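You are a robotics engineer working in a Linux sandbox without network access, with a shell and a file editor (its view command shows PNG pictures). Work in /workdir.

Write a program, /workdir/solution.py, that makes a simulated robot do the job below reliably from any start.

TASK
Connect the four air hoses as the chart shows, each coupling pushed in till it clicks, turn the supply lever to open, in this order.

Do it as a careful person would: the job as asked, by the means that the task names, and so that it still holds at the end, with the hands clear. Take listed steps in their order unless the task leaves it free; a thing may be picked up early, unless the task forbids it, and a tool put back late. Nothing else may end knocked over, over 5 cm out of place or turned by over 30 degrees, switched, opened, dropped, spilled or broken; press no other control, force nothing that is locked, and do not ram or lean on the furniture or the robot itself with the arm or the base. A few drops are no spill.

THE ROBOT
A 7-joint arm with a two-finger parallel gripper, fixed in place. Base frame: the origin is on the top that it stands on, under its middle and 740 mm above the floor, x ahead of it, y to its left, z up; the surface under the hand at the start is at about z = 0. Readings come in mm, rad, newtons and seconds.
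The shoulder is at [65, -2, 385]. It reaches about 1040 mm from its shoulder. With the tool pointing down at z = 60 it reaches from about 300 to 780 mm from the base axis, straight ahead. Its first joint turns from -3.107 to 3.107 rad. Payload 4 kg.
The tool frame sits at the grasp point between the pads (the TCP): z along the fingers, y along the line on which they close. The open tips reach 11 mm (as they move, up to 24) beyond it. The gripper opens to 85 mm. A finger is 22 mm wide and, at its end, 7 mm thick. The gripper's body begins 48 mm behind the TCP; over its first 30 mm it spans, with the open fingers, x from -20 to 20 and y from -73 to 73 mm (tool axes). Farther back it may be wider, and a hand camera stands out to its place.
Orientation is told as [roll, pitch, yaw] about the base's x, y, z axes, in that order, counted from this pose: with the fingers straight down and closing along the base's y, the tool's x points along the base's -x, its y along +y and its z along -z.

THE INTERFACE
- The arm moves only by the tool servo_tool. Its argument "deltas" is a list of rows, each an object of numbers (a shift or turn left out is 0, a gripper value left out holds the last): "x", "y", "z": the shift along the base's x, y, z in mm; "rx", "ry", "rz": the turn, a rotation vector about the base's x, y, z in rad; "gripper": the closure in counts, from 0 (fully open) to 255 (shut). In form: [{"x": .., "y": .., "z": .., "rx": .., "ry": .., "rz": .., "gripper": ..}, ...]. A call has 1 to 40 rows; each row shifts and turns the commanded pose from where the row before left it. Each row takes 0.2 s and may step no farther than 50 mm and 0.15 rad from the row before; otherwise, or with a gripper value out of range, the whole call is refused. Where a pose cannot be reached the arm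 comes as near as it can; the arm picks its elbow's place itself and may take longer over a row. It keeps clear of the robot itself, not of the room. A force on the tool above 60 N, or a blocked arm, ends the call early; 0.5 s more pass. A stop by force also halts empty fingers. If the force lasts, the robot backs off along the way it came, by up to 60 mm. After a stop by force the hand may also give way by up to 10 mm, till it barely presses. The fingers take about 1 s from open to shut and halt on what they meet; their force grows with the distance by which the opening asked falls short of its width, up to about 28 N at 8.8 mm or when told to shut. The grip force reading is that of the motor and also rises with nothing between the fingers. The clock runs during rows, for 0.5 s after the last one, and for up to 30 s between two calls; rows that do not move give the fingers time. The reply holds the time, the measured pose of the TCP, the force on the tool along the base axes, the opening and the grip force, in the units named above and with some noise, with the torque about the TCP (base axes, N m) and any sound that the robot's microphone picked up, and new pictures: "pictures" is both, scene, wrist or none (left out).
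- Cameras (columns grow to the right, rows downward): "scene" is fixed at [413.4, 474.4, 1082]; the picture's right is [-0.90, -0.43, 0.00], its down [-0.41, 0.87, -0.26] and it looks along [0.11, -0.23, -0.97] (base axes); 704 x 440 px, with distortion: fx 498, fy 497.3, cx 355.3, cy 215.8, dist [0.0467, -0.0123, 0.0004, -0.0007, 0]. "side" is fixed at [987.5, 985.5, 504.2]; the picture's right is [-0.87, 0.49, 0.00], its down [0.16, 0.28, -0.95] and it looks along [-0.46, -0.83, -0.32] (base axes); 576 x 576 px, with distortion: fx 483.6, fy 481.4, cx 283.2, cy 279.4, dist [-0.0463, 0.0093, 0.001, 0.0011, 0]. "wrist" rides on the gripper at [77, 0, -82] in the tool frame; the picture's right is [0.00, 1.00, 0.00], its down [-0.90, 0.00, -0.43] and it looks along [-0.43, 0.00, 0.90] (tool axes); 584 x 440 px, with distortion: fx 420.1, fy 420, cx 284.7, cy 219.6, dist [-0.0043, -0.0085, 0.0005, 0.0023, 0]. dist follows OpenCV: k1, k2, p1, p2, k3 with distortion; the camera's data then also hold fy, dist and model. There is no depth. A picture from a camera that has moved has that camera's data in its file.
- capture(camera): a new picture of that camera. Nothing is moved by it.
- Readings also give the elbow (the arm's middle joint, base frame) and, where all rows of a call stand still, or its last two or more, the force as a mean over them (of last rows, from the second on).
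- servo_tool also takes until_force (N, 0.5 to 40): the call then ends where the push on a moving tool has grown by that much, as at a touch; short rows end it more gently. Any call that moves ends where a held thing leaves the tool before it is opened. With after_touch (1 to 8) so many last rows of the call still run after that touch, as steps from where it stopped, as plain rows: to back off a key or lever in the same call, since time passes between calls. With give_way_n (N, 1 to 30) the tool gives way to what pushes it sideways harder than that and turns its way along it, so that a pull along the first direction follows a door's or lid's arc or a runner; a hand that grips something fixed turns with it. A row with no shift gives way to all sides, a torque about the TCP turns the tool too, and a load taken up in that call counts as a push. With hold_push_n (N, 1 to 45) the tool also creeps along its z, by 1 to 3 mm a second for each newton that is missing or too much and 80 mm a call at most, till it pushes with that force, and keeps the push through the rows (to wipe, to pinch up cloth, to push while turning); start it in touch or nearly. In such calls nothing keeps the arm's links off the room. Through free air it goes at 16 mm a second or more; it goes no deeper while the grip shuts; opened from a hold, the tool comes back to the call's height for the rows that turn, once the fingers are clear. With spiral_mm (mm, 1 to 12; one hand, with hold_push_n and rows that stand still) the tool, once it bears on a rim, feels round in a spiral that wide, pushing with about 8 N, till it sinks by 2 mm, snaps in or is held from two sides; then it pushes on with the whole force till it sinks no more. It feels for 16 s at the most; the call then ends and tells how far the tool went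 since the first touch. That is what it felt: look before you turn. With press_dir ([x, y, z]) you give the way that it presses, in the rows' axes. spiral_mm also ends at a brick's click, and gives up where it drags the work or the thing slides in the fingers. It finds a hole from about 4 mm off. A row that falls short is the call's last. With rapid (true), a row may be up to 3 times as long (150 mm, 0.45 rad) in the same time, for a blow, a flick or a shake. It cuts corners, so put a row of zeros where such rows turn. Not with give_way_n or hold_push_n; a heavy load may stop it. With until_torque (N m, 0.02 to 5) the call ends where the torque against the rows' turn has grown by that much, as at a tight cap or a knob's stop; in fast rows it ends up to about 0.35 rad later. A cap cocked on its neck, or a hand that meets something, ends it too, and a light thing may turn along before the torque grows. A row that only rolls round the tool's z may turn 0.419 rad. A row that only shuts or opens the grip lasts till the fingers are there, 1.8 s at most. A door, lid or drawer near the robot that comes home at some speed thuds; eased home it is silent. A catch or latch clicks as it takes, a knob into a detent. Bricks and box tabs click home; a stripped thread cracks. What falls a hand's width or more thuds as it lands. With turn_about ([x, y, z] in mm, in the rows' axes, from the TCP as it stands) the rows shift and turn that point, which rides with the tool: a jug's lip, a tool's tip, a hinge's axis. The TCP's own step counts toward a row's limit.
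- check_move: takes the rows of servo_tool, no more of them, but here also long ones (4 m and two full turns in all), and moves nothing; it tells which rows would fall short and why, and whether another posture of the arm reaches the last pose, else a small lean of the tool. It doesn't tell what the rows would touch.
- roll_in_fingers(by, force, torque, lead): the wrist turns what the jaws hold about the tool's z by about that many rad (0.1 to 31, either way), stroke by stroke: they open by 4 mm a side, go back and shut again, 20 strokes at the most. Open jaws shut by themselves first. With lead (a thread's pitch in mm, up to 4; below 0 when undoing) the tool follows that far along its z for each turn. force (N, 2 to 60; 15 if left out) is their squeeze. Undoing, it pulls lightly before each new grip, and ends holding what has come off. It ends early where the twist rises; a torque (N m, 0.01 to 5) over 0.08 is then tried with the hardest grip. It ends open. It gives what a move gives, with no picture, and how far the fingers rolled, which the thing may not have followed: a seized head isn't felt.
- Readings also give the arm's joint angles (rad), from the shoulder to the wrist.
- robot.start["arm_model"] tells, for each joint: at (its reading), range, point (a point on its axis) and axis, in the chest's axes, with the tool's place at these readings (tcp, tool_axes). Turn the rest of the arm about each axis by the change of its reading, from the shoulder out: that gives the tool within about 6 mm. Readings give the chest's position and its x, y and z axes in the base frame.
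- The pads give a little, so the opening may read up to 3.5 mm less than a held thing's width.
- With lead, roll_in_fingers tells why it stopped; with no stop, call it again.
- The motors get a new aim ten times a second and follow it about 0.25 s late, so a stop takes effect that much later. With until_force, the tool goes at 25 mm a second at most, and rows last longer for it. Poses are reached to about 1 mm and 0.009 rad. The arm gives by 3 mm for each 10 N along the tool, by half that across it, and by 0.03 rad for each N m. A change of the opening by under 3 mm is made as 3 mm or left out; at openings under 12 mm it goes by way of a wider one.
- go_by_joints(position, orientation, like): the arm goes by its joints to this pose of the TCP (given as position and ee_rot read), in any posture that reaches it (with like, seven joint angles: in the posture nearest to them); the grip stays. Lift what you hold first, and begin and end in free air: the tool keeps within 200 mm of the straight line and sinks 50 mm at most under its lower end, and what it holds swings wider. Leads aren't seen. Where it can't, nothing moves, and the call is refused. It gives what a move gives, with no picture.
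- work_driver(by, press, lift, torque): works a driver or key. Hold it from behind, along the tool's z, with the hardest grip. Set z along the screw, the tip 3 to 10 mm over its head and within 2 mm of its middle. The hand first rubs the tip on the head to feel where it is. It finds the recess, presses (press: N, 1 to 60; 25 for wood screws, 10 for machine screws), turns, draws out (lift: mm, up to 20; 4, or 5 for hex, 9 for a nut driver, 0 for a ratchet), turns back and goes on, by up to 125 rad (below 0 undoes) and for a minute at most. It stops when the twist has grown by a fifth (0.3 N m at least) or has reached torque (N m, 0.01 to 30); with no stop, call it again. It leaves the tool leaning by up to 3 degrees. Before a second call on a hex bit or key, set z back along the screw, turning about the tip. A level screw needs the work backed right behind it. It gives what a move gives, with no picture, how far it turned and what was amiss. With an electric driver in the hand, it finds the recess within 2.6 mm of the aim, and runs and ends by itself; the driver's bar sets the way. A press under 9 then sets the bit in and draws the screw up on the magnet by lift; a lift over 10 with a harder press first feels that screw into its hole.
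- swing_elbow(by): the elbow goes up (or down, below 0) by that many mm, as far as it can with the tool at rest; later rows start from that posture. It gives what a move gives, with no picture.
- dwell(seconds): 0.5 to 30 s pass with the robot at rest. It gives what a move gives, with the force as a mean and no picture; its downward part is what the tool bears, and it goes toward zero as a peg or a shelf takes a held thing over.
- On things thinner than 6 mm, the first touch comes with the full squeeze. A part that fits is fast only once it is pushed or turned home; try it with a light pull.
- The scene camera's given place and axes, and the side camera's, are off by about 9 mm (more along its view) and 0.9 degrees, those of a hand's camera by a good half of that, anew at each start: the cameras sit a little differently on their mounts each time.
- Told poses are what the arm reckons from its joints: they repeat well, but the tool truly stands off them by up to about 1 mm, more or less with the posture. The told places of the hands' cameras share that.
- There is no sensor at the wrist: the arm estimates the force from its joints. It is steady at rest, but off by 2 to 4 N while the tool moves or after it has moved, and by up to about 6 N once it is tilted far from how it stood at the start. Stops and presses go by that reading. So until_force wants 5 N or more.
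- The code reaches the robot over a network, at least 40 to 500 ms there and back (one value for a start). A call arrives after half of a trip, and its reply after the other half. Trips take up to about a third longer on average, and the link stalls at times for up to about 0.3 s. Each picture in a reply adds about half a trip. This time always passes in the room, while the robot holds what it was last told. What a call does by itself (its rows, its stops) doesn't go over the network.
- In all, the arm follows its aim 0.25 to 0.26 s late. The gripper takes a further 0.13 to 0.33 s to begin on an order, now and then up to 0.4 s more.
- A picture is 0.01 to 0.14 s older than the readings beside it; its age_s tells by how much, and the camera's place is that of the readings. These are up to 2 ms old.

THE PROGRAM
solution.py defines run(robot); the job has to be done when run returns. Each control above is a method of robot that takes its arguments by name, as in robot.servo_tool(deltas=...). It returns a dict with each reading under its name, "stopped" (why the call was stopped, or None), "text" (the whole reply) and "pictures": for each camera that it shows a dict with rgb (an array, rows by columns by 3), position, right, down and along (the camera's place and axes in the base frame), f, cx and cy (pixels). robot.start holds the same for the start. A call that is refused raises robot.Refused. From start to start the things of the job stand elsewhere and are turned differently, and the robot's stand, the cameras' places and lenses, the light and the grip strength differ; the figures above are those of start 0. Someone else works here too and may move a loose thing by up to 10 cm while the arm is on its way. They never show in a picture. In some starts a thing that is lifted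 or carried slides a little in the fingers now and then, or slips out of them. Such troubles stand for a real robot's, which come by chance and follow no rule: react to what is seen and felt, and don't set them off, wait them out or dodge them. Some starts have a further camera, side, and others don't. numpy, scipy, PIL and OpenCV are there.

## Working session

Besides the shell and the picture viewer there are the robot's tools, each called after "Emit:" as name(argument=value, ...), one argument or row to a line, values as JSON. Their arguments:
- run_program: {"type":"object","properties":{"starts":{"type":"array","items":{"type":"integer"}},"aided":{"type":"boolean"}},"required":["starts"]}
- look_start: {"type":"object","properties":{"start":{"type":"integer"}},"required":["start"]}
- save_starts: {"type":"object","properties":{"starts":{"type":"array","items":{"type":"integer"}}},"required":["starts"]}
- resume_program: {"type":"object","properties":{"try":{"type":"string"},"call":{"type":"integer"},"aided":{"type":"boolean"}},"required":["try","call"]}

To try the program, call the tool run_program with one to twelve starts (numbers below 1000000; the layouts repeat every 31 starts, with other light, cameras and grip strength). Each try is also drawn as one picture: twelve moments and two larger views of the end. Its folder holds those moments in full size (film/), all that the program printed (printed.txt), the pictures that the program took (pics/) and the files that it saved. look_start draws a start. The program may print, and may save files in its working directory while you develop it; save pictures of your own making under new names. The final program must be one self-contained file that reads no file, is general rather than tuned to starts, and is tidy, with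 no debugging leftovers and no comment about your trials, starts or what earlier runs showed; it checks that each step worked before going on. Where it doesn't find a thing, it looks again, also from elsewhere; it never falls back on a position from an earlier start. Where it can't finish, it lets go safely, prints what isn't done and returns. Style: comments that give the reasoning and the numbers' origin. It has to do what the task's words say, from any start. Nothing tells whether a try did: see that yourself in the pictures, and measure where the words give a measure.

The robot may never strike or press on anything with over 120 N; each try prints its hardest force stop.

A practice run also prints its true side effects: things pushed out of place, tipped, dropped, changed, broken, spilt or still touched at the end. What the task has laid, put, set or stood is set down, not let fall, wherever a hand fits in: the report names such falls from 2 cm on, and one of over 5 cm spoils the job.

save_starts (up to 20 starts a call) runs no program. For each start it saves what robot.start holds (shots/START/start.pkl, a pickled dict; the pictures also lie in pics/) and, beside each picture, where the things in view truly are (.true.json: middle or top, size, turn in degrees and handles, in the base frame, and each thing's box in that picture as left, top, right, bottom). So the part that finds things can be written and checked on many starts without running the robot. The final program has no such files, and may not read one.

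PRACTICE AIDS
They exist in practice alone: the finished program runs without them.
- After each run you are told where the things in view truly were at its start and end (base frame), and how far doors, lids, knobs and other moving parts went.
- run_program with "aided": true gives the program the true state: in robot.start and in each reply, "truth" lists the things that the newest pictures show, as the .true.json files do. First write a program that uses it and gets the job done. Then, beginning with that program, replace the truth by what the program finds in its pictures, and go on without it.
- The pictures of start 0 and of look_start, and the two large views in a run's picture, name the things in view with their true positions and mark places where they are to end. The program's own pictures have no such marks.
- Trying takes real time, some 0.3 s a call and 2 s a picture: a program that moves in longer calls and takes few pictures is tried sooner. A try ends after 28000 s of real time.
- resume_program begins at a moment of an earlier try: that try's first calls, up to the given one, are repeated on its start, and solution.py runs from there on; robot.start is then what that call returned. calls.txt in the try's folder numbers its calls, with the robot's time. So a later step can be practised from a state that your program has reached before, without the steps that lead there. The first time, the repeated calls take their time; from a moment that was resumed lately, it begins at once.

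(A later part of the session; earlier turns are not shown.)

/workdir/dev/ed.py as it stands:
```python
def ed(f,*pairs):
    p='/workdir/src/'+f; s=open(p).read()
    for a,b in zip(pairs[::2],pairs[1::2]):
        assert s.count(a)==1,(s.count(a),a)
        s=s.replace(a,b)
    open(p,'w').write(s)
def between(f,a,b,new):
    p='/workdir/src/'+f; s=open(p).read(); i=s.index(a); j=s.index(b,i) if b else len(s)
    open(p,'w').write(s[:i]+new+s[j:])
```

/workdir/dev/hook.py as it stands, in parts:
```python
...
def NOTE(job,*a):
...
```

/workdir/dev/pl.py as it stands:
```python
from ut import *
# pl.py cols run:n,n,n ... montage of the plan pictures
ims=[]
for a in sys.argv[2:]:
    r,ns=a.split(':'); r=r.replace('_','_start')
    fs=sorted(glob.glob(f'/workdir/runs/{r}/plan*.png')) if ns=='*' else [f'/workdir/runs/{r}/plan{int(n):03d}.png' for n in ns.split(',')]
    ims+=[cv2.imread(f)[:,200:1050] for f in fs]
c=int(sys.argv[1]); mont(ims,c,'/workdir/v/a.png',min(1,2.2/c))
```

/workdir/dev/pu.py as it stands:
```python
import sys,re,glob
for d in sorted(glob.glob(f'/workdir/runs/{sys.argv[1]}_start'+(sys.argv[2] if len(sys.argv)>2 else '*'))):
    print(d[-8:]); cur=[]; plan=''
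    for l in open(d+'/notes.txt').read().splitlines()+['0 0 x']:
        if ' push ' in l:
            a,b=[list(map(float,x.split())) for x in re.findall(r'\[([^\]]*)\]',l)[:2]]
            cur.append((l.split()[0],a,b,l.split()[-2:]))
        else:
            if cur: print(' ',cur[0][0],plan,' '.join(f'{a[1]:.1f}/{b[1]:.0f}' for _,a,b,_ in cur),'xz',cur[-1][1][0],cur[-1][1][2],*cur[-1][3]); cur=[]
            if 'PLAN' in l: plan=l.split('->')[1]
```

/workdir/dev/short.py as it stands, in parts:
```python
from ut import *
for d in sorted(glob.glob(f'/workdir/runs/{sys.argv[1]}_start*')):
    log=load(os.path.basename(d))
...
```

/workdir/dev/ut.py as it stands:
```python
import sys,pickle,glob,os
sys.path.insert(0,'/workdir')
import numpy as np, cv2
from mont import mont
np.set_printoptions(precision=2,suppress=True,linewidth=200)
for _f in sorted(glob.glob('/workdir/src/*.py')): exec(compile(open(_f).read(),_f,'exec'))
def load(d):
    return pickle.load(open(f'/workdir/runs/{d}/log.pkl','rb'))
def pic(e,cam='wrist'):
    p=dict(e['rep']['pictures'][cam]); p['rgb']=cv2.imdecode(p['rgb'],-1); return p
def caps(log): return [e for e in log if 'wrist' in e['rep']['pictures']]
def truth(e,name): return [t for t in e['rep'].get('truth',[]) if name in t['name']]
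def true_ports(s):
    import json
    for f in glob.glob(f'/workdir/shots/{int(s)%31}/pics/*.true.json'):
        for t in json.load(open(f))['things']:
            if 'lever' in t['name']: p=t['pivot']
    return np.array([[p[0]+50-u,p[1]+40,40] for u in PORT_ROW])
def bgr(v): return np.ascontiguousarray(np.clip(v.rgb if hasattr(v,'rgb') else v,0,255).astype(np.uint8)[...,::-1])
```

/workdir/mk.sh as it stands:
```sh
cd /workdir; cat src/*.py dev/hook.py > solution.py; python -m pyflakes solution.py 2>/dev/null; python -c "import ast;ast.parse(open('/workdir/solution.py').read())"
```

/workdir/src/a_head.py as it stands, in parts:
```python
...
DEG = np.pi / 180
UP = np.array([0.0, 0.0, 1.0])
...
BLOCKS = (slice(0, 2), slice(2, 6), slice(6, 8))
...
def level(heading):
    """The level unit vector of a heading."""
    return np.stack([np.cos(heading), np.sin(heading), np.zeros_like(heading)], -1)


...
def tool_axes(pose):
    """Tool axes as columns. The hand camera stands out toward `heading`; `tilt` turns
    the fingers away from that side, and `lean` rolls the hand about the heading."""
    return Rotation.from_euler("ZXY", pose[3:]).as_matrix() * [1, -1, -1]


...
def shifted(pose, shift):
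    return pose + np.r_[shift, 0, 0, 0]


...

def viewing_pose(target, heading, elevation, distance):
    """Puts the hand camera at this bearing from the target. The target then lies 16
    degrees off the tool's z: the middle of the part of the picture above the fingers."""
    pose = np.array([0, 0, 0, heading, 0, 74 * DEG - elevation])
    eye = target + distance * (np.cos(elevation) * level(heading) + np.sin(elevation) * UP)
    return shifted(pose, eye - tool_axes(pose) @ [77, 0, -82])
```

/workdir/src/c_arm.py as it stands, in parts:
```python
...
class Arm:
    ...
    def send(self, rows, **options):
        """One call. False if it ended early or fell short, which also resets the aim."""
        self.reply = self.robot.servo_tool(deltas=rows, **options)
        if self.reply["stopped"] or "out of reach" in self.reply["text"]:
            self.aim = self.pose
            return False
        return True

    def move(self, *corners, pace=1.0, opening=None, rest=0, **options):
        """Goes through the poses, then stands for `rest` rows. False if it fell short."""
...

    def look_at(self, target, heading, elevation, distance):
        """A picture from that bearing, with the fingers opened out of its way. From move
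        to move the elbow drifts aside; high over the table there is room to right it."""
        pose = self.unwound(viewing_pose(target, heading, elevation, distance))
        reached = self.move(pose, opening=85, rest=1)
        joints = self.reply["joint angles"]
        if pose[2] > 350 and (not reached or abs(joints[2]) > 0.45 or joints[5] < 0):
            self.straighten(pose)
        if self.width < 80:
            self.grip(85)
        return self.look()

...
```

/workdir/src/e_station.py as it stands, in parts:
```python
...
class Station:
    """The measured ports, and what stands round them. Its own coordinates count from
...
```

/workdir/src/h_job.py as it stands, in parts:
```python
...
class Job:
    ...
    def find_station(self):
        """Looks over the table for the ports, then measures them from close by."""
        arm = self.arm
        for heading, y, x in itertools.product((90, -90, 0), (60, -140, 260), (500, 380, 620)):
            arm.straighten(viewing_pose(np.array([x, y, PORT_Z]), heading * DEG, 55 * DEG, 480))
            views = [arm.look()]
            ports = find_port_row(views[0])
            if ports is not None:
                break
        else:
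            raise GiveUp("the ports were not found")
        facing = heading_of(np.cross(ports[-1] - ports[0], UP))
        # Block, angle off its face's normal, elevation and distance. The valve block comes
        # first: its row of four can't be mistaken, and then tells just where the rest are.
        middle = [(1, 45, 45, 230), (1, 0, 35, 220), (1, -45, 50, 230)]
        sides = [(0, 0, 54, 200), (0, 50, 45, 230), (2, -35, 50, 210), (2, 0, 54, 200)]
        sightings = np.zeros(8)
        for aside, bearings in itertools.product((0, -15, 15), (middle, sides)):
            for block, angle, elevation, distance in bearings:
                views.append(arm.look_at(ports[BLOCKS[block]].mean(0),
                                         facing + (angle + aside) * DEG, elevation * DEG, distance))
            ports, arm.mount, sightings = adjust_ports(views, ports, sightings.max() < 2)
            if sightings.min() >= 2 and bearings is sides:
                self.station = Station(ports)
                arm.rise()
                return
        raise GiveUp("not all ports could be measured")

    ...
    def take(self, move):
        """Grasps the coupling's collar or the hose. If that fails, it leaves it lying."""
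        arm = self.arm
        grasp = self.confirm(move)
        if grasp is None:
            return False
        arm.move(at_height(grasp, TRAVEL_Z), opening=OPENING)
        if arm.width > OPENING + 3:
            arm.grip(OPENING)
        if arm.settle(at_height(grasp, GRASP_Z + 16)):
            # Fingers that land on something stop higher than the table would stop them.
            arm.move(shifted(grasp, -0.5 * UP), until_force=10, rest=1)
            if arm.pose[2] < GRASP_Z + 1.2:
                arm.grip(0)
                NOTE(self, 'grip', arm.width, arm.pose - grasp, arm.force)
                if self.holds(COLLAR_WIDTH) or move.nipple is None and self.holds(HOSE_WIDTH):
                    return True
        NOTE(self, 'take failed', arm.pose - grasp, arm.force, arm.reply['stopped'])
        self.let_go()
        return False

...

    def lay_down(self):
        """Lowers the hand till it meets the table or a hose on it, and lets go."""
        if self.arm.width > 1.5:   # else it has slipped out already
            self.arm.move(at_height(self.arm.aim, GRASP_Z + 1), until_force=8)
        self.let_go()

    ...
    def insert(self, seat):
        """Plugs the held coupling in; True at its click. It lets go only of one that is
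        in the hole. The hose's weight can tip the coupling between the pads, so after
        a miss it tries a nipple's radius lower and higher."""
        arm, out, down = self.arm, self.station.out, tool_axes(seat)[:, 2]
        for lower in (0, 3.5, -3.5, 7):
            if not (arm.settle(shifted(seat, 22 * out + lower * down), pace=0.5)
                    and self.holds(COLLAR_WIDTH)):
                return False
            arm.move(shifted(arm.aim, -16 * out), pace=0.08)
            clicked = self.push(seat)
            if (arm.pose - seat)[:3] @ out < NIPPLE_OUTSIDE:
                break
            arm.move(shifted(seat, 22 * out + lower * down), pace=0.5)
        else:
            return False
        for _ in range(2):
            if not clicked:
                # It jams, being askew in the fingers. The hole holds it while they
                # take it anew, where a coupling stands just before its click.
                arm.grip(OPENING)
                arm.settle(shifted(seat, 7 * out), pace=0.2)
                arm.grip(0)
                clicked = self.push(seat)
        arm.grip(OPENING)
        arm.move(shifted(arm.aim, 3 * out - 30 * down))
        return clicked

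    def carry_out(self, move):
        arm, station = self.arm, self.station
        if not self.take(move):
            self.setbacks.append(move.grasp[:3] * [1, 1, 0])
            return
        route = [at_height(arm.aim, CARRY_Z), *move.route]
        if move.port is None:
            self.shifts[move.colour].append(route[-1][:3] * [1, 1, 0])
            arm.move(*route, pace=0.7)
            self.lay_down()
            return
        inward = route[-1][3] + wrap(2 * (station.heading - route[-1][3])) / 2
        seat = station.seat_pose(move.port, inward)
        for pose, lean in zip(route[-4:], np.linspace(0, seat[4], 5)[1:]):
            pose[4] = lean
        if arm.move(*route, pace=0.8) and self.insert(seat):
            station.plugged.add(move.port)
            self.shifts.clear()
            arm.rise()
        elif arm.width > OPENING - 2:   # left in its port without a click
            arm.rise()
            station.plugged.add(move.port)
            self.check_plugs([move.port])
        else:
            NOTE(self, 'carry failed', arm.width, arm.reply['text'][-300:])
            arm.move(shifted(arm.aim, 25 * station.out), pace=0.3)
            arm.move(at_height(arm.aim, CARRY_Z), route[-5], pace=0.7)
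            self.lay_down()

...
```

```bash
cd /workdir/dev; python - <<'E'
from ed import *
between('a_head.py','def viewing_pose',None,'''def viewing_pose(target, heading, elevation, distance, roll=0.0):
    """Puts the hand camera at this bearing from the target. The target then lies 16
    degrees off the tool's z: the middle of the part of the picture above the fingers."""
    sight = np.cos(elevation) * level(heading) + np.sin(elevation) * UP
    turn = Rotation.from_euler("ZXY", [heading, 0, 74 * DEG - elevation])
    pose = np.r_[target, (Rotation.from_rotvec(roll * sight) * turn).as_euler("ZXY")]
    return shifted(pose, distance * sight - tool_axes(pose) @ [77, 0, -82])
''')
ed('c_arm.py','def look_at(self, target, heading, elevation, distance):','def look_at(self, target, *bearing):','viewing_pose(target, heading, elevation, distance)','viewing_pose(target, *bearing)')
between('h_job.py','        # Block, angle off its','        sightings = np.zeros','''        # Block, angle off its face's normal, elevation, distance and roll. The valve block
        # is first: its row of four can't be mistaken, and tells just where the rest are.
        middle = [(1, 45, 45, 230, 0), (1, 0, 35, 220, 0), (1, -45, 50, 230, 0),
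                  (1, 0, 50, 240, -110)]
        sides = [(0, 0, 54, 200, 0), (0, 45, 45, 230, 0), (2, 0, 54, 200, 0), (2, -35, 50, 210, 0)]
''')
ed('h_job.py','''            for block, angle, elevation, distance in bearings:
                views.append(arm.look_at(ports[BLOCKS[block]].mean(0),
                                         facing + (angle + aside) * DEG, elevation * DEG, distance))
''','''            for block, angle, elevation, distance, roll in bearings:
                views.append(arm.look_at(
                    ports[BLOCKS[block]].mean(0), facing + (angle + aside) * DEG,
                    elevation * DEG, distance, roll * DEG))
''')
E
cat > sm.py <<'E'
from t6 import *
import re
# summary of each run of a batch
for d in sorted(glob.glob(f'/workdir/runs/{sys.argv[1]}_start*'),key=lambda d:int(d.split('start')[1])):
    s=d.split('start')[1]; out=[]
    if not os.path.exists(d+'/log.pkl'): print(s,'no log'); continue
    log=load(os.path.basename(d)); ev=[]
    for l in (open(d+'/notes.txt') if os.path.exists(d+'/notes.txt') else []):
        n=int(l.split()[0])
        if 'PLAN' in l:
            m=re.search(r"-> \('(\w+)', (\w+)\)",l)
            ev.append((n,f"{n}:"+({'blue':'B','red':'R','yellow':'Y','black':'K'}[m[1]]+m[2].replace('None','~') if m else 'none')))
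        elif 'take failed' in l: ev.append((n,'!take'))
        elif 'carry failed' in l: ev.append((n,'!carry'))
        elif 'unconfirmed' in l: ev.append((n,'!conf'))
        elif 'miss' in l: ev.append((n,'!miss'))
        elif 'jam' in l: ev.append((n,'!jam'))
        elif 'check' in l and ('None' in l or float(l.split()[-1])>29): ev.append((n,'!chk'+'='.join(l.split()[-2:])))
    for e in log:
        r=e['rep']
        if r.get('heard') and r['heard']!='snap': ev.append((e['n'],f"<{r['heard']}@{e['n']}>"))
        if r.get('stopped') and 'lay_down' not in e['stack']: ev.append((e['n'],f"<{r['stopped'].split(':',1)[-1][1:22]}@{e['n']}>"))
        elif 'out of reach' in r['text']: ev.append((e['n'],f"<reach@{e['n']}>"))
    print(s,'|',' '.join(x for _,x in sorted(ev,key=lambda x:x[0])))
E
python - <<'E'
from ed import *
ed('h_job.py','''        if grasp is None:
''','''        if grasp is None:
            NOTE(self, 'unconfirmed')
''','''                break
            arm.move(shifted(seat, 22''','''                break
            NOTE(self, 'miss')
            arm.move(shifted(seat, 22''','''            if not clicked:
''','''            if not clicked:
                NOTE(self, 'jam')
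''','''                self.station = Station(ports)
''','''                self.station = Station(ports)
                NOTE(self, 'ports', ports[[0, 3, 7]].ravel(), sightings)
''')
E
sh ../mk.sh; python sm.py 016 | cut -c1-300
```

```text
0 | 24:K~ 43:B1 72:B~ <reach@82> 89:B~ 106:B2 134:Y7 160:Y5 !chk1=None !chk1=None !chk1=None 189:B~ <pop@197> 206:B1 231:K~ 248:R3 271:R6 296:K0 325:K~ 340:K4
1 | 24:K~ 39:B~ 54:B2 78:B1 109:Y~ 124:Y7 146:Y5 180:K4 212:K0 <the arm was blocked; @234> 264:R6 297:R3
3 | 
Traceback (most recent call last):
  File "/workdir/dev/sm.py", line 9, in <module>
    n=int(l.split()[0])
ValueError: invalid literal for int() with base 10: 'gripper_width:'
```

Emit:
run_program(
  starts=[3,16,9,14,15,17,19,21,26,27],
  aided=true,
)

```text
start 3: the program ran to its end; ended at 529 s after 285 calls; force stops 0; side effects: none; picture: runs/017_start3/film.png
truly, at the start (base frame, mm): blue air hose middle [644.0, 171.0, 3.0]; blue hose coupling middle [856.0, 166.0, 7.0], turned -92.0 degrees; blue hose coupling middle [431.0, 179.0, 7.0], turned -92.0 degrees; black air hose middle [661.0, 89.0, 3.0]; black hose coupling middle [870.0, 126.0, 7.0], turned -79.0 degrees; black hose coupling middle [452.0, 49.0, 7.0], turned -79.0 degrees; red air hose middle [623.0, 243.0, 3.0]; red hose coupling middle [835.0, 241.0, 7.0], turned -91.0 degrees; red hose coupling middle [410.0, 249.0, 7.0], turned -91.0 degrees; yellow air hose middle [498.0, 118.0, 3.0]; yellow hose coupling middle [711.0, 112.0, 7.0], turned -91.0 degrees; yellow hose coupling middle [286.0, 121.0, 7.0], turned -91.0 degrees; supply lever middle [571.0, -30.0, 108.0], turned to 0.0 degrees (shut 0.0, open 90.0)
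truly, at the end (base frame, mm): blue air hose middle [727.0, 126.0, 27.0]; blue hose coupling middle [657.0, 19.0, 40.0], turned -179.0 degrees; blue hose coupling middle [780.0, 19.0, 40.0], turned -1.0 degrees; black air hose middle [700.0, 114.0, 21.0]; black hose coupling middle [820.0, 19.0, 40.0], turned -180.0 degrees; black hose coupling middle [581.0, 19.0, 40.0], turned 0.0 degrees; red air hose middle [518.0, 122.0, 25.0]; red hose coupling middle [619.0, 19.0, 40.0], turned -179.0 degrees; red hose coupling middle [420.0, 20.0, 40.0], turned -1.0 degrees; yellow air hose middle [462.0, 126.0, 21.0]; yellow hose coupling middle [543.0, 19.0, 40.0], turned -179.0 degrees; yellow hose coupling middle [380.0, 19.0, 40.0], turned 1.0 degrees; supply lever middle [550.0, -9.0, 108.0], turned to 90.0 degrees (shut 0.0, open 90.0); piping chart middle [974.0, -150.0, 133.0], turned -174.0 degrees
truly, parts that move: supply lever turns from 0 (shut) to 90 (open) degrees: 0 at the start, 0 to 90 on the way, 90 at the end
All four hoses are connected as the chart shows, and the supply is open.
real 864 cpu 16

start 16: the program ran to its end; ended at 801 s after 382 calls; force stops 0; side effects: none; picture: runs/017_start16/film.png
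truly, at the start (base frame, mm): blue air hose middle [282.0, 224.0, 3.0]; blue hose coupling middle [494.0, 216.0, 7.0], turned -93.0 degrees; blue hose coupling middle [70.0, 235.0, 7.0], turned -93.0 degrees; black air hose middle [529.0, 112.0, 3.0]; black hose coupling middle [737.0, 69.0, 7.0], turned -101.0 degrees; black hose coupling middle [320.0, 150.0, 7.0], turned -101.0 degrees; red air hose middle [388.0, 303.0, 3.0]; red hose coupling middle [600.0, 286.0, 7.0], turned -95.0 degrees; red hose coupling middle [176.0, 325.0, 7.0], turned -95.0 degrees; yellow air hose middle [351.0, 84.0, 3.0]; yellow hose coupling middle [563.0, 93.0, 7.0], turned -87.0 degrees; yellow hose coupling middle [139.0, 72.0, 7.0], turned -87.0 degrees; supply lever middle [371.0, 20.0, 108.0], turned to 0.0 degrees (shut 0.0, open 90.0)
truly, at the end (base frame, mm): blue air hose middle [554.0, 153.0, 28.0]; blue hose coupling middle [457.0, 69.0, 40.0], turned 179.0 degrees; blue hose coupling middle [580.0, 69.0, 40.0], turned 0.0 degrees; black air hose middle [496.0, 163.0, 20.0]; black hose coupling middle [381.0, 70.0, 40.0], turned 179.0 degrees; black hose coupling middle [620.0, 69.0, 40.0], turned 0.0 degrees; red air hose middle [318.0, 172.0, 26.0]; red hose coupling middle [419.0, 69.0, 40.0], turned 179.0 degrees; red hose coupling middle [220.0, 70.0, 40.0], turned -1.0 degrees; yellow air hose middle [269.0, 173.0, 18.0]; yellow hose coupling middle [343.0, 70.0, 40.0], turned -179.0 degrees; yellow hose coupling middle [180.0, 70.0, 40.0], turned 0.0 degrees; supply lever middle [350.0, 41.0, 108.0], turned to 90.0 degrees (shut 0.0, open 90.0)
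truly, parts that move: supply lever turns from 0 (shut) to 90 (open) degrees: 0 at the start, 0 to 90 on the way, 90 at the end
All four hoses are connected as the chart shows, and the supply is open.
real 1169 cpu 27

start 9: the program ran to its end; ended at 1364 s after 809 calls; force stops 0; side effects: none; picture: runs/017_start9/film.png
truly, at the start (base frame, mm): blue air hose middle [559.0, 105.0, 3.0]; blue hose coupling middle [772.0, 118.0, 7.0], turned -87.0 degrees; blue hose coupling middle [347.0, 95.0, 7.0], turned -88.0 degrees; black air hose middle [349.0, 152.0, 4.0]; black hose coupling middle [548.0, 77.0, 7.0], turned -120.0 degrees; black hose coupling middle [145.0, 212.0, 7.0], turned -106.0 degrees; red air hose middle [409.0, 306.0, 3.0]; red hose coupling middle [622.0, 303.0, 7.0], turned -91.0 degrees; red hose coupling middle [197.0, 314.0, 7.0], turned -91.0 degrees; yellow air hose middle [474.0, 169.0, 4.0]; yellow hose coupling middle [686.0, 170.0, 7.0], turned -89.0 degrees; yellow hose coupling middle [262.0, 157.0, 7.0], turned -89.0 degrees; supply lever middle [421.0, 20.0, 108.0], turned to 0.0 degrees (shut 0.0, open 90.0)
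truly, at the end (base frame, mm): blue air hose middle [460.0, 517.0, -15.0]; blue hose coupling middle [474.0, 624.0, -151.0], turned 51.0 degrees; blue hose coupling middle [413.0, 330.0, 7.0], turned 159.0 degrees; black air hose middle [427.0, 277.0, 12.0]; black hose coupling middle [457.0, 485.0, 7.0], turned -13.0 degrees; black hose coupling middle [431.0, 69.0, 40.0], turned 2.0 degrees; red air hose middle [371.0, 170.0, 20.0]; red hose coupling middle [469.0, 69.0, 40.0], turned 180.0 degrees; red hose coupling middle [270.0, 69.0, 40.0], turned 0.0 degrees; yellow air hose middle [442.0, 361.0, 9.0]; yellow hose coupling middle [521.0, 554.0, 7.0], turned 149.0 degrees; yellow hose coupling middle [426.0, 153.0, 7.0], turned 6.0 degrees; supply lever middle [421.0, 20.0, 108.0], turned to 0.0 degrees (shut 0.0, open 90.0)
truly, parts that move: supply lever turns from 0 (shut) to 90 (open) degrees: 0 at the start, 0 to 0 on the way, 0 at the end
Stopped: the hoses could not all be connected. Not done: port DOWN, port UP, port 1, port 4, port IN, the supply lever.
real 1697 cpu 109

start 14: the program ran to its end; ended at 1658 s after 958 calls; force stops 0; side effects: none; picture: runs/017_start14/film.png
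truly, at the start (base frame, mm): blue air hose middle [433.0, 188.0, 3.0]; blue hose coupling middle [631.0, 115.0, 7.0], turned -118.0 degrees; blue hose coupling middle [226.0, 215.0, 7.0], turned -84.0 degrees; black air hose middle [441.0, 120.0, 3.0]; black hose coupling middle [650.0, 83.0, 7.0], turned -100.0 degrees; black hose coupling middle [231.0, 154.0, 7.0], turned -100.0 degrees; red air hose middle [675.0, 234.0, 3.0]; red hose coupling middle [880.0, 177.0, 7.0], turned -105.0 degrees; red hose coupling middle [470.0, 290.0, 7.0], turned -105.0 degrees; yellow air hose middle [550.0, 216.0, 5.0]; yellow hose coupling middle [762.0, 225.0, 7.0], turned 97.0 degrees; yellow hose coupling middle [345.0, 171.0, 7.0], turned -69.0 degrees; supply lever middle [521.0, 20.0, 108.0], turned to 0.0 degrees (shut 0.0, open 90.0)
truly, at the end (base frame, mm): blue air hose middle [626.0, 140.0, 34.0]; blue hose coupling middle [606.0, 70.0, 40.0], turned -179.0 degrees; blue hose coupling middle [730.0, 70.0, 40.0], turned 1.0 degrees; black air hose middle [463.0, 225.0, 24.0]; black hose coupling middle [370.0, 216.0, 7.0], turned 133.0 degrees; black hose coupling middle [531.0, 70.0, 40.0], turned 0.0 degrees; red air hose middle [466.0, 171.0, 19.0]; red hose coupling middle [569.0, 69.0, 40.0], turned -178.0 degrees; red hose coupling middle [370.0, 70.0, 40.0], turned 2.0 degrees; yellow air hose middle [407.0, 175.0, 26.0]; yellow hose coupling middle [330.0, 70.0, 40.0], turned 0.0 degrees; yellow hose coupling middle [493.0, 69.0, 40.0], turned 0.0 degrees; supply lever middle [521.0, 20.0, 108.0], turned to 0.0 degrees (shut 0.0, open 90.0)
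truly, parts that move: supply lever turns from 0 (shut) to 90 (open) degrees: 0 at the start, 0 to 0 on the way, 0 at the end
Stopped: the hoses could not all be connected. Not done: port DOWN, the supply lever.
real 2409 cpu 87

start 15: the program ran to its end; ended at 641 s after 413 calls; force stops 0; side effects: none; picture: runs/017_start15/film.png
truly, at the start (base frame, mm): blue air hose middle [391.0, 196.0, 3.0]; blue hose coupling middle [600.0, 234.0, 7.0], turned -82.0 degrees; blue hose coupling middle [183.0, 157.0, 7.0], turned -79.0 degrees; black air hose middle [596.0, 114.0, 3.0]; black hose coupling middle [803.0, 161.0, 7.0], turned -77.0 degrees; black hose coupling middle [390.0, 62.0, 7.0], turned -77.0 degrees; red air hose middle [562.0, 255.0, 3.0]; red hose coupling middle [774.0, 244.0, 7.0], turned -94.0 degrees; red hose coupling middle [349.0, 265.0, 7.0], turned -93.0 degrees; yellow air hose middle [497.0, 163.0, 3.0]; yellow hose coupling middle [706.0, 202.0, 7.0], turned -79.0 degrees; yellow hose coupling middle [289.0, 120.0, 7.0], turned -79.0 degrees; supply lever middle [471.0, 20.0, 108.0], turned to 0.0 degrees (shut 0.0, open 90.0)
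truly, at the end (base frame, mm): blue air hose middle [653.0, 107.0, 17.0]; blue hose coupling middle [557.0, 69.0, 40.0], turned -179.0 degrees; blue hose coupling middle [680.0, 70.0, 40.0], turned -2.0 degrees; black air hose middle [588.0, 154.0, 22.0]; black hose coupling middle [720.0, 70.0, 40.0], turned 1.0 degrees; black hose coupling middle [481.0, 69.0, 40.0], turned -180.0 degrees; red air hose middle [418.0, 172.0, 25.0]; red hose coupling middle [519.0, 69.0, 40.0], turned 179.0 degrees; red hose coupling middle [320.0, 69.0, 40.0], turned 0.0 degrees; yellow air hose middle [361.0, 176.0, 21.0]; yellow hose coupling middle [443.0, 69.0, 40.0], turned -180.0 degrees; yellow hose coupling middle [280.0, 69.0, 40.0], turned 0.0 degrees; supply lever middle [450.0, 41.0, 108.0], turned to 90.0 degrees (shut 0.0, open 90.0)
truly, parts that move: supply lever turns from 0 (shut) to 90 (open) degrees: 0 at the start, 0 to 90 on the way, 90 at the end
All four hoses are connected as the chart shows, and the supply is open.
real 1042 cpu 28

start 17: the program ran to its end; ended at 1278 s after 801 calls; force stops 0; side effects: none; picture: runs/017_start17/film.png
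truly, at the start (base frame, mm): blue air hose middle [454.0, 74.0, 3.0]; blue hose coupling middle [662.0, 119.0, 7.0], turned -78.0 degrees; blue hose coupling middle [247.0, 31.0, 7.0], turned -77.0 degrees; black air hose middle [614.0, 40.0, 5.0]; black hose coupling middle [823.0, 56.0, 7.0], turned -97.0 degrees; black hose coupling middle [412.0, -20.0, 7.0], turned -71.0 degrees; red air hose middle [537.0, 187.0, 3.0]; red hose coupling middle [750.0, 193.0, 7.0], turned -89.0 degrees; red hose coupling middle [325.0, 185.0, 7.0], turned -89.0 degrees; yellow air hose middle [551.0, 25.0, 4.0]; yellow hose coupling middle [759.0, -17.0, 7.0], turned 82.0 degrees; yellow hose coupling middle [341.0, 41.0, 7.0], turned -89.0 degrees; supply lever middle [521.0, -80.0, 108.0], turned to 0.0 degrees (shut 0.0, open 90.0)
truly, at the end (base frame, mm): blue air hose middle [672.0, 69.0, 21.0]; blue hose coupling middle [730.0, -29.0, 40.0], turned -180.0 degrees; blue hose coupling middle [607.0, -31.0, 40.0], turned 179.0 degrees; black air hose middle [640.0, 62.0, 31.0]; black hose coupling middle [769.0, -30.0, 40.0], turned 2.0 degrees; black hose coupling middle [531.0, -31.0, 40.0], turned -1.0 degrees; red air hose middle [468.0, 73.0, 23.0]; red hose coupling middle [569.0, -31.0, 40.0], turned -179.0 degrees; red hose coupling middle [370.0, -31.0, 40.0], turned 0.0 degrees; yellow air hose middle [415.0, 75.0, 19.0]; yellow hose coupling middle [493.0, -30.0, 40.0], turned -2.0 degrees; yellow hose coupling middle [330.0, -30.0, 40.0], turned 0.0 degrees; supply lever middle [500.0, -59.0, 108.0], turned to 90.0 degrees (shut 0.0, open 90.0)
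truly, parts that move: supply lever turns from 0 (shut) to 90 (open) degrees: 0 at the start, 0 to 90 on the way, 90 at the end
All four hoses are connected as the chart shows, and the supply is open.
real 2108 cpu 59

start 19: the program ran to its end; ended at 848 s after 506 calls; force stops 0; side effects: none; picture: runs/017_start19/film.png
truly, at the start (base frame, mm): blue air hose middle [539.0, 240.0, 3.0]; blue hose coupling middle [751.0, 228.0, 7.0], turned -94.0 degrees; blue hose coupling middle [327.0, 255.0, 7.0], turned -94.0 degrees; black air hose middle [591.0, 110.0, 3.0]; black hose coupling middle [803.0, 134.0, 7.0], turned -83.0 degrees; black hose coupling middle [381.0, 81.0, 7.0], turned -83.0 degrees; red air hose middle [523.0, 311.0, 3.0]; red hose coupling middle [735.0, 329.0, 7.0], turned -86.0 degrees; red hose coupling middle [311.0, 297.0, 7.0], turned -86.0 degrees; yellow air hose middle [562.0, 194.0, 3.0]; yellow hose coupling middle [775.0, 190.0, 7.0], turned -91.0 degrees; yellow hose coupling middle [350.0, 194.0, 7.0], turned -91.0 degrees; supply lever middle [571.0, 20.0, 108.0], turned to 0.0 degrees (shut 0.0, open 90.0)
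truly, at the end (base frame, mm): blue air hose middle [741.0, 159.0, 21.0]; blue hose coupling middle [657.0, 69.0, 40.0], turned -179.0 degrees; blue hose coupling middle [780.0, 69.0, 40.0], turned 0.0 degrees; black air hose middle [703.0, 165.0, 25.0]; black hose coupling middle [820.0, 69.0, 40.0], turned 180.0 degrees; black hose coupling middle [581.0, 70.0, 40.0], turned -179.0 degrees; red air hose middle [518.0, 171.0, 26.0]; red hose coupling middle [619.0, 70.0, 40.0], turned -179.0 degrees; red hose coupling middle [420.0, 70.0, 40.0], turned -3.0 degrees; yellow air hose middle [461.0, 176.0, 21.0]; yellow hose coupling middle [543.0, 69.0, 40.0], turned -180.0 degrees; yellow hose coupling middle [380.0, 70.0, 40.0], turned -1.0 degrees; supply lever middle [550.0, 41.0, 108.0], turned to 90.0 degrees (shut 0.0, open 90.0)
truly, parts that move: supply lever turns from 0 (shut) to 90 (open) degrees: 0 at the start, 0 to 90 on the way, 90 at the end
All four hoses are connected as the chart shows, and the supply is open.
real 1221 cpu 35

start 21: the program ran to its end; ended at 725 s after 452 calls; force stops 0; side effects: none; picture: runs/017_start21/film.png
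truly, at the start (base frame, mm): blue air hose middle [593.0, 140.0, 3.0]; blue hose coupling middle [804.0, 118.0, 7.0], turned -96.0 degrees; blue hose coupling middle [382.0, 165.0, 7.0], turned -96.0 degrees; black air hose middle [541.0, 71.0, 5.0]; black hose coupling middle [750.0, 77.0, 7.0], turned -99.0 degrees; black hose coupling middle [336.0, 20.0, 7.0], turned -74.0 degrees; red air hose middle [385.0, 231.0, 3.0]; red hose coupling middle [596.0, 257.0, 7.0], turned -83.0 degrees; red hose coupling middle [174.0, 208.0, 7.0], turned -83.0 degrees; yellow air hose middle [409.0, 82.0, 3.0]; yellow hose coupling middle [612.0, 19.0, 7.0], turned -108.0 degrees; yellow hose coupling middle [203.0, 134.0, 7.0], turned -105.0 degrees; supply lever middle [471.0, -30.0, 108.0], turned to 0.0 degrees (shut 0.0, open 90.0)
truly, at the end (base frame, mm): blue air hose middle [617.0, 128.0, 21.0]; blue hose coupling middle [680.0, 19.0, 40.0], turned 180.0 degrees; blue hose coupling middle [557.0, 19.0, 40.0], turned 1.0 degrees; black air hose middle [599.0, 115.0, 20.0]; black hose coupling middle [720.0, 19.0, 40.0], turned -179.0 degrees; black hose coupling middle [481.0, 20.0, 40.0], turned -1.0 degrees; red air hose middle [418.0, 121.0, 22.0]; red hose coupling middle [519.0, 19.0, 40.0], turned 180.0 degrees; red hose coupling middle [320.0, 20.0, 40.0], turned -1.0 degrees; yellow air hose middle [360.0, 126.0, 22.0]; yellow hose coupling middle [443.0, 20.0, 40.0], turned -179.0 degrees; yellow hose coupling middle [280.0, 19.0, 40.0], turned -180.0 degrees; supply lever middle [450.0, -9.0, 108.0], turned to 90.0 degrees (shut 0.0, open 90.0)
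truly, parts that move: supply lever turns from 0 (shut) to 90 (open) degrees: 0 at the start, 0 to 90 on the way, 90 at the end
All four hoses are connected as the chart shows, and the supply is open.
real 1168 cpu 30

start 26: the program ran to its end; ended at 597 s after 347 calls; force stops 0; side effects: none; picture: runs/017_start26/film.png
truly, at the start (base frame, mm): blue air hose middle [645.0, 175.0, 3.0]; blue hose coupling middle [855.0, 204.0, 7.0], turned -83.0 degrees; blue hose coupling middle [434.0, 150.0, 7.0], turned -83.0 degrees; black air hose middle [537.0, 139.0, 3.0]; black hose coupling middle [749.0, 150.0, 7.0], turned -86.0 degrees; black hose coupling middle [325.0, 123.0, 7.0], turned -86.0 degrees; red air hose middle [588.0, 359.0, 3.0]; red hose coupling middle [797.0, 395.0, 7.0], turned -81.0 degrees; red hose coupling middle [378.0, 328.0, 7.0], turned -81.0 degrees; yellow air hose middle [512.0, 227.0, 3.0]; yellow hose coupling middle [724.0, 248.0, 7.0], turned -84.0 degrees; yellow hose coupling middle [301.0, 201.0, 7.0], turned -84.0 degrees; supply lever middle [521.0, 70.0, 108.0], turned to 0.0 degrees (shut 0.0, open 90.0)
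truly, at the end (base frame, mm): blue air hose middle [669.0, 227.0, 22.0]; blue hose coupling middle [607.0, 120.0, 40.0], turned 3.0 degrees; blue hose coupling middle [730.0, 120.0, 40.0], turned -180.0 degrees; black air hose middle [651.0, 217.0, 28.0]; black hose coupling middle [770.0, 120.0, 40.0], turned -179.0 degrees; black hose coupling middle [531.0, 120.0, 40.0], turned -1.0 degrees; red air hose middle [468.0, 222.0, 26.0]; red hose coupling middle [569.0, 120.0, 40.0], turned 179.0 degrees; red hose coupling middle [370.0, 120.0, 40.0], turned -1.0 degrees; yellow air hose middle [411.0, 226.0, 21.0]; yellow hose coupling middle [493.0, 120.0, 40.0], turned 180.0 degrees; yellow hose coupling middle [330.0, 120.0, 40.0], turned 1.0 degrees; supply lever middle [500.0, 91.0, 108.0], turned to 90.0 degrees (shut 0.0, open 90.0)
truly, parts that move: supply lever turns from 0 (shut) to 90 (open) degrees: 0 at the start, 0 to 90 on the way, 90 at the end
All four hoses are connected as the chart shows, and the supply is open.
real 1053 cpu 21

start 27: the program ran to its end; ended at 668 s after 408 calls; force stops 0; side effects: none; picture: runs/017_start27/film.png
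truly, at the start (base frame, mm): blue air hose middle [420.0, 332.0, 3.0]; blue hose coupling middle [633.0, 330.0, 7.0], turned -91.0 degrees; blue hose coupling middle [208.0, 338.0, 7.0], turned -91.0 degrees; black air hose middle [411.0, 183.0, 3.0]; black hose coupling middle [621.0, 166.0, 7.0], turned -94.0 degrees; black hose coupling middle [204.0, 158.0, 7.0], turned -71.0 degrees; red air hose middle [582.0, 370.0, 3.0]; red hose coupling middle [794.0, 381.0, 7.0], turned -88.0 degrees; red hose coupling middle [370.0, 364.0, 7.0], turned -88.0 degrees; yellow air hose middle [600.0, 213.0, 5.0]; yellow hose coupling middle [807.0, 261.0, 7.0], turned -77.0 degrees; yellow hose coupling middle [393.0, 168.0, 7.0], turned -86.0 degrees; supply lever middle [471.0, 120.0, 108.0], turned to 0.0 degrees (shut 0.0, open 90.0)
truly, at the end (base frame, mm): blue air hose middle [633.0, 273.0, 22.0]; blue hose coupling middle [557.0, 169.0, 40.0], turned -179.0 degrees; blue hose coupling middle [680.0, 169.0, 40.0], turned 1.0 degrees; black air hose middle [604.0, 263.0, 30.0]; black hose coupling middle [481.0, 169.0, 40.0], turned 179.0 degrees; black hose coupling middle [720.0, 169.0, 40.0], turned 1.0 degrees; red air hose middle [419.0, 270.0, 19.0]; red hose coupling middle [519.0, 169.0, 40.0], turned -180.0 degrees; red hose coupling middle [320.0, 170.0, 40.0], turned 0.0 degrees; yellow air hose middle [376.0, 270.0, 24.0]; yellow hose coupling middle [280.0, 170.0, 40.0], turned 0.0 degrees; yellow hose coupling middle [443.0, 170.0, 40.0], turned 1.0 degrees; supply lever middle [450.0, 141.0, 108.0], turned to 90.0 degrees (shut 0.0, open 90.0)
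truly, parts that move: supply lever turns from 0 (shut) to 90 (open) degrees: 0 at the start, 0 to 90 on the way, 90 at the end
All four hoses are connected as the chart shows, and the supply is open.
real 1096 cpu 31
```

```bash
cd /workdir/dev; sed -i 's/        n=int(l.split()\[0\])/        if not l.split()[0].isdigit(): continue\n        n=int(l.split()[0])/' sm.py; python sm.py 017 | cut -c1-620; grep -h ports ../runs/017*/notes.txt
```

```text
3 | 26:K4 49:K~ 66:K0 90:Y7 114:Y~ 132:Y5 155:B~ 170:B2 195:B1 222:R6 246:R3
9 | 26:B~ 45:K~ 66:B~ !take 84:B~ !take 102:K4 132:K~ 151:K~ 174:K~ !conf 188:K~ !conf 206:K~ !conf 220:K~ !conf 236:K~ !conf 254:K~ !conf 268:K~ !conf 286:K~ !conf 300:K~ !conf 318:K~ !conf 332:K~ !conf 350:K~ !conf 364:K~ !conf 382:K~ !conf 396:R6 429:R3 462:K~ !take 483:K~ !conf 499:K~ !conf 517:K~ !conf 531:K~ !conf 549:K~ !conf 563:K~ !conf 581:K~ !conf 595:K~ !conf 611:K~ !conf 625:K~ !conf 639:K~ !conf 657:K~ !conf 671:K~ !conf 685:K~ !conf 703:K~ !conf 717:K~ !take 741:K~ !conf 755:K~ !conf 773:K~ !conf 787:K~ !conf 805:K~ !conf
14 | 26:K~ 43:Y~ !take 60:Y~ !take 77:Y~ !take 94:Y~ !take 111:Y~ !take 128:Y~ 151:R~ 174:R6 207:R3 239:B1 265:B~ 282:B~ 299:B~ !take <the force on the tool@305> 312:B~ !take <the force on the tool@318> 325:B~ !take <the force on the tool@332> 339:B~ 356:Y~ !take 371:Y~ 390:B2 420:K4 !jam !jam !chk4=33.25 !chk4=32.75 !chk4=32.75 506:K~ !take 523:K~ !take 540:K~ !take 555:K~ !take 570:Y7 594:Y5 618:K4 653:K~ !conf 667:K~ <thud@679> 692:K~ !take <the force on the tool@698> 703:K~ <pop, thud@715> !chk4=None !chk4=None !chk4=None 732:K~ !take 753:K~ 770:K4 796:K~ 811:K~ 828:K~ 843:K~ !take 865:K~ !take 880:K~ !take 8
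15 | 26:K~ 43:B~ 60:Y7 82:Y5 105:K~ !take 120:B2 143:B1 171:K0 197:K~ !take 210:K~ !take 223:K~ 239:K~ !take 252:K~ !take 265:K~ !take 278:K~ 295:K~ 312:K~ !take 327:K4 350:R6 375:R3
16 | 26:Y~ 41:K~ 58:B~ 77:Y5 109:Y~ 128:Y~ 145:Y~ 164:Y7 190:K4 !take 207:K0 237:K4 269:B2 294:B1 319:R6 344:R3
17 | 26:K~ 45:Y~ 64:B1 90:B2 !miss !miss !miss !miss !carry 139:B~ 157:B~ 174:B~ 191:K~ 212:B~ !take 229:B~ !take 246:B~ 267:Y7 295:B~ <thud@307> 314:B~ !take 331:B~ 350:Y~ 369:Y5 396:B2 424:K~ 445:R6 473:R3 499:K4 !miss !miss !miss !miss !carry 540:K4 !miss !miss !miss !miss !carry <pop@574> !chk3=None !chk3=None !chk3=None 589:R~ 604:R3 628:K4 !miss !miss !miss !miss !carry 673:K0 !conf 681:K0 !miss 718:K~ !take 731:K~ 748:K4 !chk6=31.25
19 | 26:K~ 41:Y5 65:Y7 87:R~ 102:K~ 119:B2 146:B~ 161:B~ !take 174:B~ !take 187:B~ !take 200:B~ !take 213:B~ !take 228:B~ !conf 234:B~ !take 247:B~ !take 262:B~ !take 275:B~ !take 288:B~ !take 301:B~ 320:B1 347:K~ 362:K0 387:K~ 402:K~ 417:K4 441:R3 467:R6
21 | 26:Y~ 41:K0 68:K4 91:Y~ !take 104:Y~ !take 119:Y~ !take 134:Y~ !take 147:Y~ !take 162:Y~ !take 175:Y~ !take 190:B2 216:B~ 235:B1 260:Y~ !take 275:Y~ !take 290:Y~ !take 305:Y~ 322:Y~ 337:R6 364:R3 388:Y5 414:Y7 <the arm was blocked (@450>
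26 | 26:K~ 43:B~ 62:Y7 89:Y5 118:R~ 135:B1 163:B2 !jam 202:K0 !jam 242:K~ 257:K4 284:R6 309:R3
27 | 26:Y~ 43:K~ 62:R~ 79:B2 107:B1 137:K~ 154:R~ 179:R~ <reach@195> 200:R3 <reach@226> 231:R6 <reach@259> 262:Y7 <reach@286> 289:Y5 320:K4 348:K~ 365:K0
19 35.7 ports [770.   59.4  40.1 568.9  59.6  40.  330.2  59.8  40. ] [2 2 5 4 5 4 3 2]
19 26.9 ports [718.7  61.1  39.9 517.7  60.9  39.9 278.7  60.3  40. ] [2 2 4 5 5 5 3 2]
19 34.7 ports [620.3  60.1  40.1 419.4  59.9  40.  180.3  60.   40. ] [3 3 5 4 4 6 2 2]
19 28.7 ports [767.8 -41.   39.5 567.  -40.8  40.1 327.9 -41.   40.2] [3 4 5 5 5 5 4 3]
19 34.4 ports [820.2  60.8  40.  619.1  60.9  40.  380.2  61.   40.2] [2 3 6 5 5 5 4 3]
19 34.2 ports [720.5  10.8  39.9 519.2  11.3  40.2 280.1  11.   39.8] [3 3 5 5 5 5 4 3]
19 29.4 ports [768.8 110.2  39.8 567.8 110.2  40.  328.7 110.3  40.1] [3 3 5 5 5 5 4 2]
19 26.1 ports [721.3 159.9  39.9 520.1 160.3  40.1 280.6 160.4  39.9] [2 2 4 4 4 4 2 2]
19 32.5 ports [821.7   8.9  40.1 621.    8.9  40.5 381.9   8.8  39.9] [2 2 6 5 4 5 2 3]
19 34.5 ports [669.2  61.1  40.  468.5  60.9  40.  229.4  60.4  40. ] [2 2 5 5 5 5 3 2]
```

```bash
cd /workdir/dev; for s in 9 14 15 17 19 21; do echo -n "$s: "; grep -B1 "take failed" ../runs/017_start$s/notes.txt | awk '/grip/{printf "w%s ",$4} /failed/{gsub(/[\[\]]/," "); printf "(%s z%s) ",$1,$7}'; echo; done; python pu.py 017 3 | grep -o "xz.*" | tr '\n' ' '; python pl.py 3 017_9:66,174,220 017_14:43,299,506 017_15:197 017_19:161 017_21:91
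```

```text
9: w3.5 (74 z-0.2) w3.5 (92 z-0.7) w14.8 (469 z-0.2) w14.8 (724 z0.3) 
14: w3.5 (50 z-0.2) w3.5 (67 z-0.2) w3.5 (84 z-0.1) w3.5 (101 z-0.3) w3.5 (118 z-0.5) (305 z12.4) (318 z6.2) (332 z12.1) w3.5 (363 z-0.6) w3.5 (513 z-0.6) w3.5 (530 z-0.5) w3.5 (547 z-0.5) w3.5 (562 z-0.7) (698 z12.) w3.5 (739 z-0.7) w3.1 (851 z-0.2) w3.1 (872 z-0.3) w3.5 (887 z-0.5) w3.1 (902 z0.) w3.1 (917 z-0.1) 
15: w3.5 (112 z-1.) w3.5 (204 z-0.3) w3.5 (217 z0.7) w3.5 (246 z-0.2) w3.5 (259 z-0.9) w3.5 (272 z-1.) w3.5 (319 z-0.4) 
17: w3.5 (219 z-0.2) w3.5 (236 z-0.2) w3.5 (321 z0.1) w3.5 (725 z-0.4) 
19: w3.2 (168 z-0.4) w3.2 (181 z-0.6) w3.2 (194 z0.1) w3.2 (207 z0.2) w3.2 (220 z-0.4) w3.2 (241 z0.2) w3.2 (254 z-0.1) w3.2 (269 z-0.1) w3.2 (282 z0.4) w3.2 (295 z-0.6) 
21: w3.5 (98 z-0.5) w3.2 (111 z-0.3) w3.5 (126 z-0.8) w3.5 (141 z-0.9) w3.5 (154 z-0.5) w3.5 (169 z-0.5) w3.5 (182 z-0.7) w3.5 (267 z-0.4) w3.5 (282 z-0.1) w3.5 (297 z-0.6) 
xz -1.2 0.2 11.6 snap xz -1.3 0.0 11.6 snap xz -0.4 -0.3 11.6 snap xz -1.0 -0.4 11.6 snap xz -1.2 -0.6 11.6 snap xz -0.8 -0.2 11.6 snap xz -0.2 -0.7 11.6 snap xz -0.9 -0.3 11.6 snap 
```

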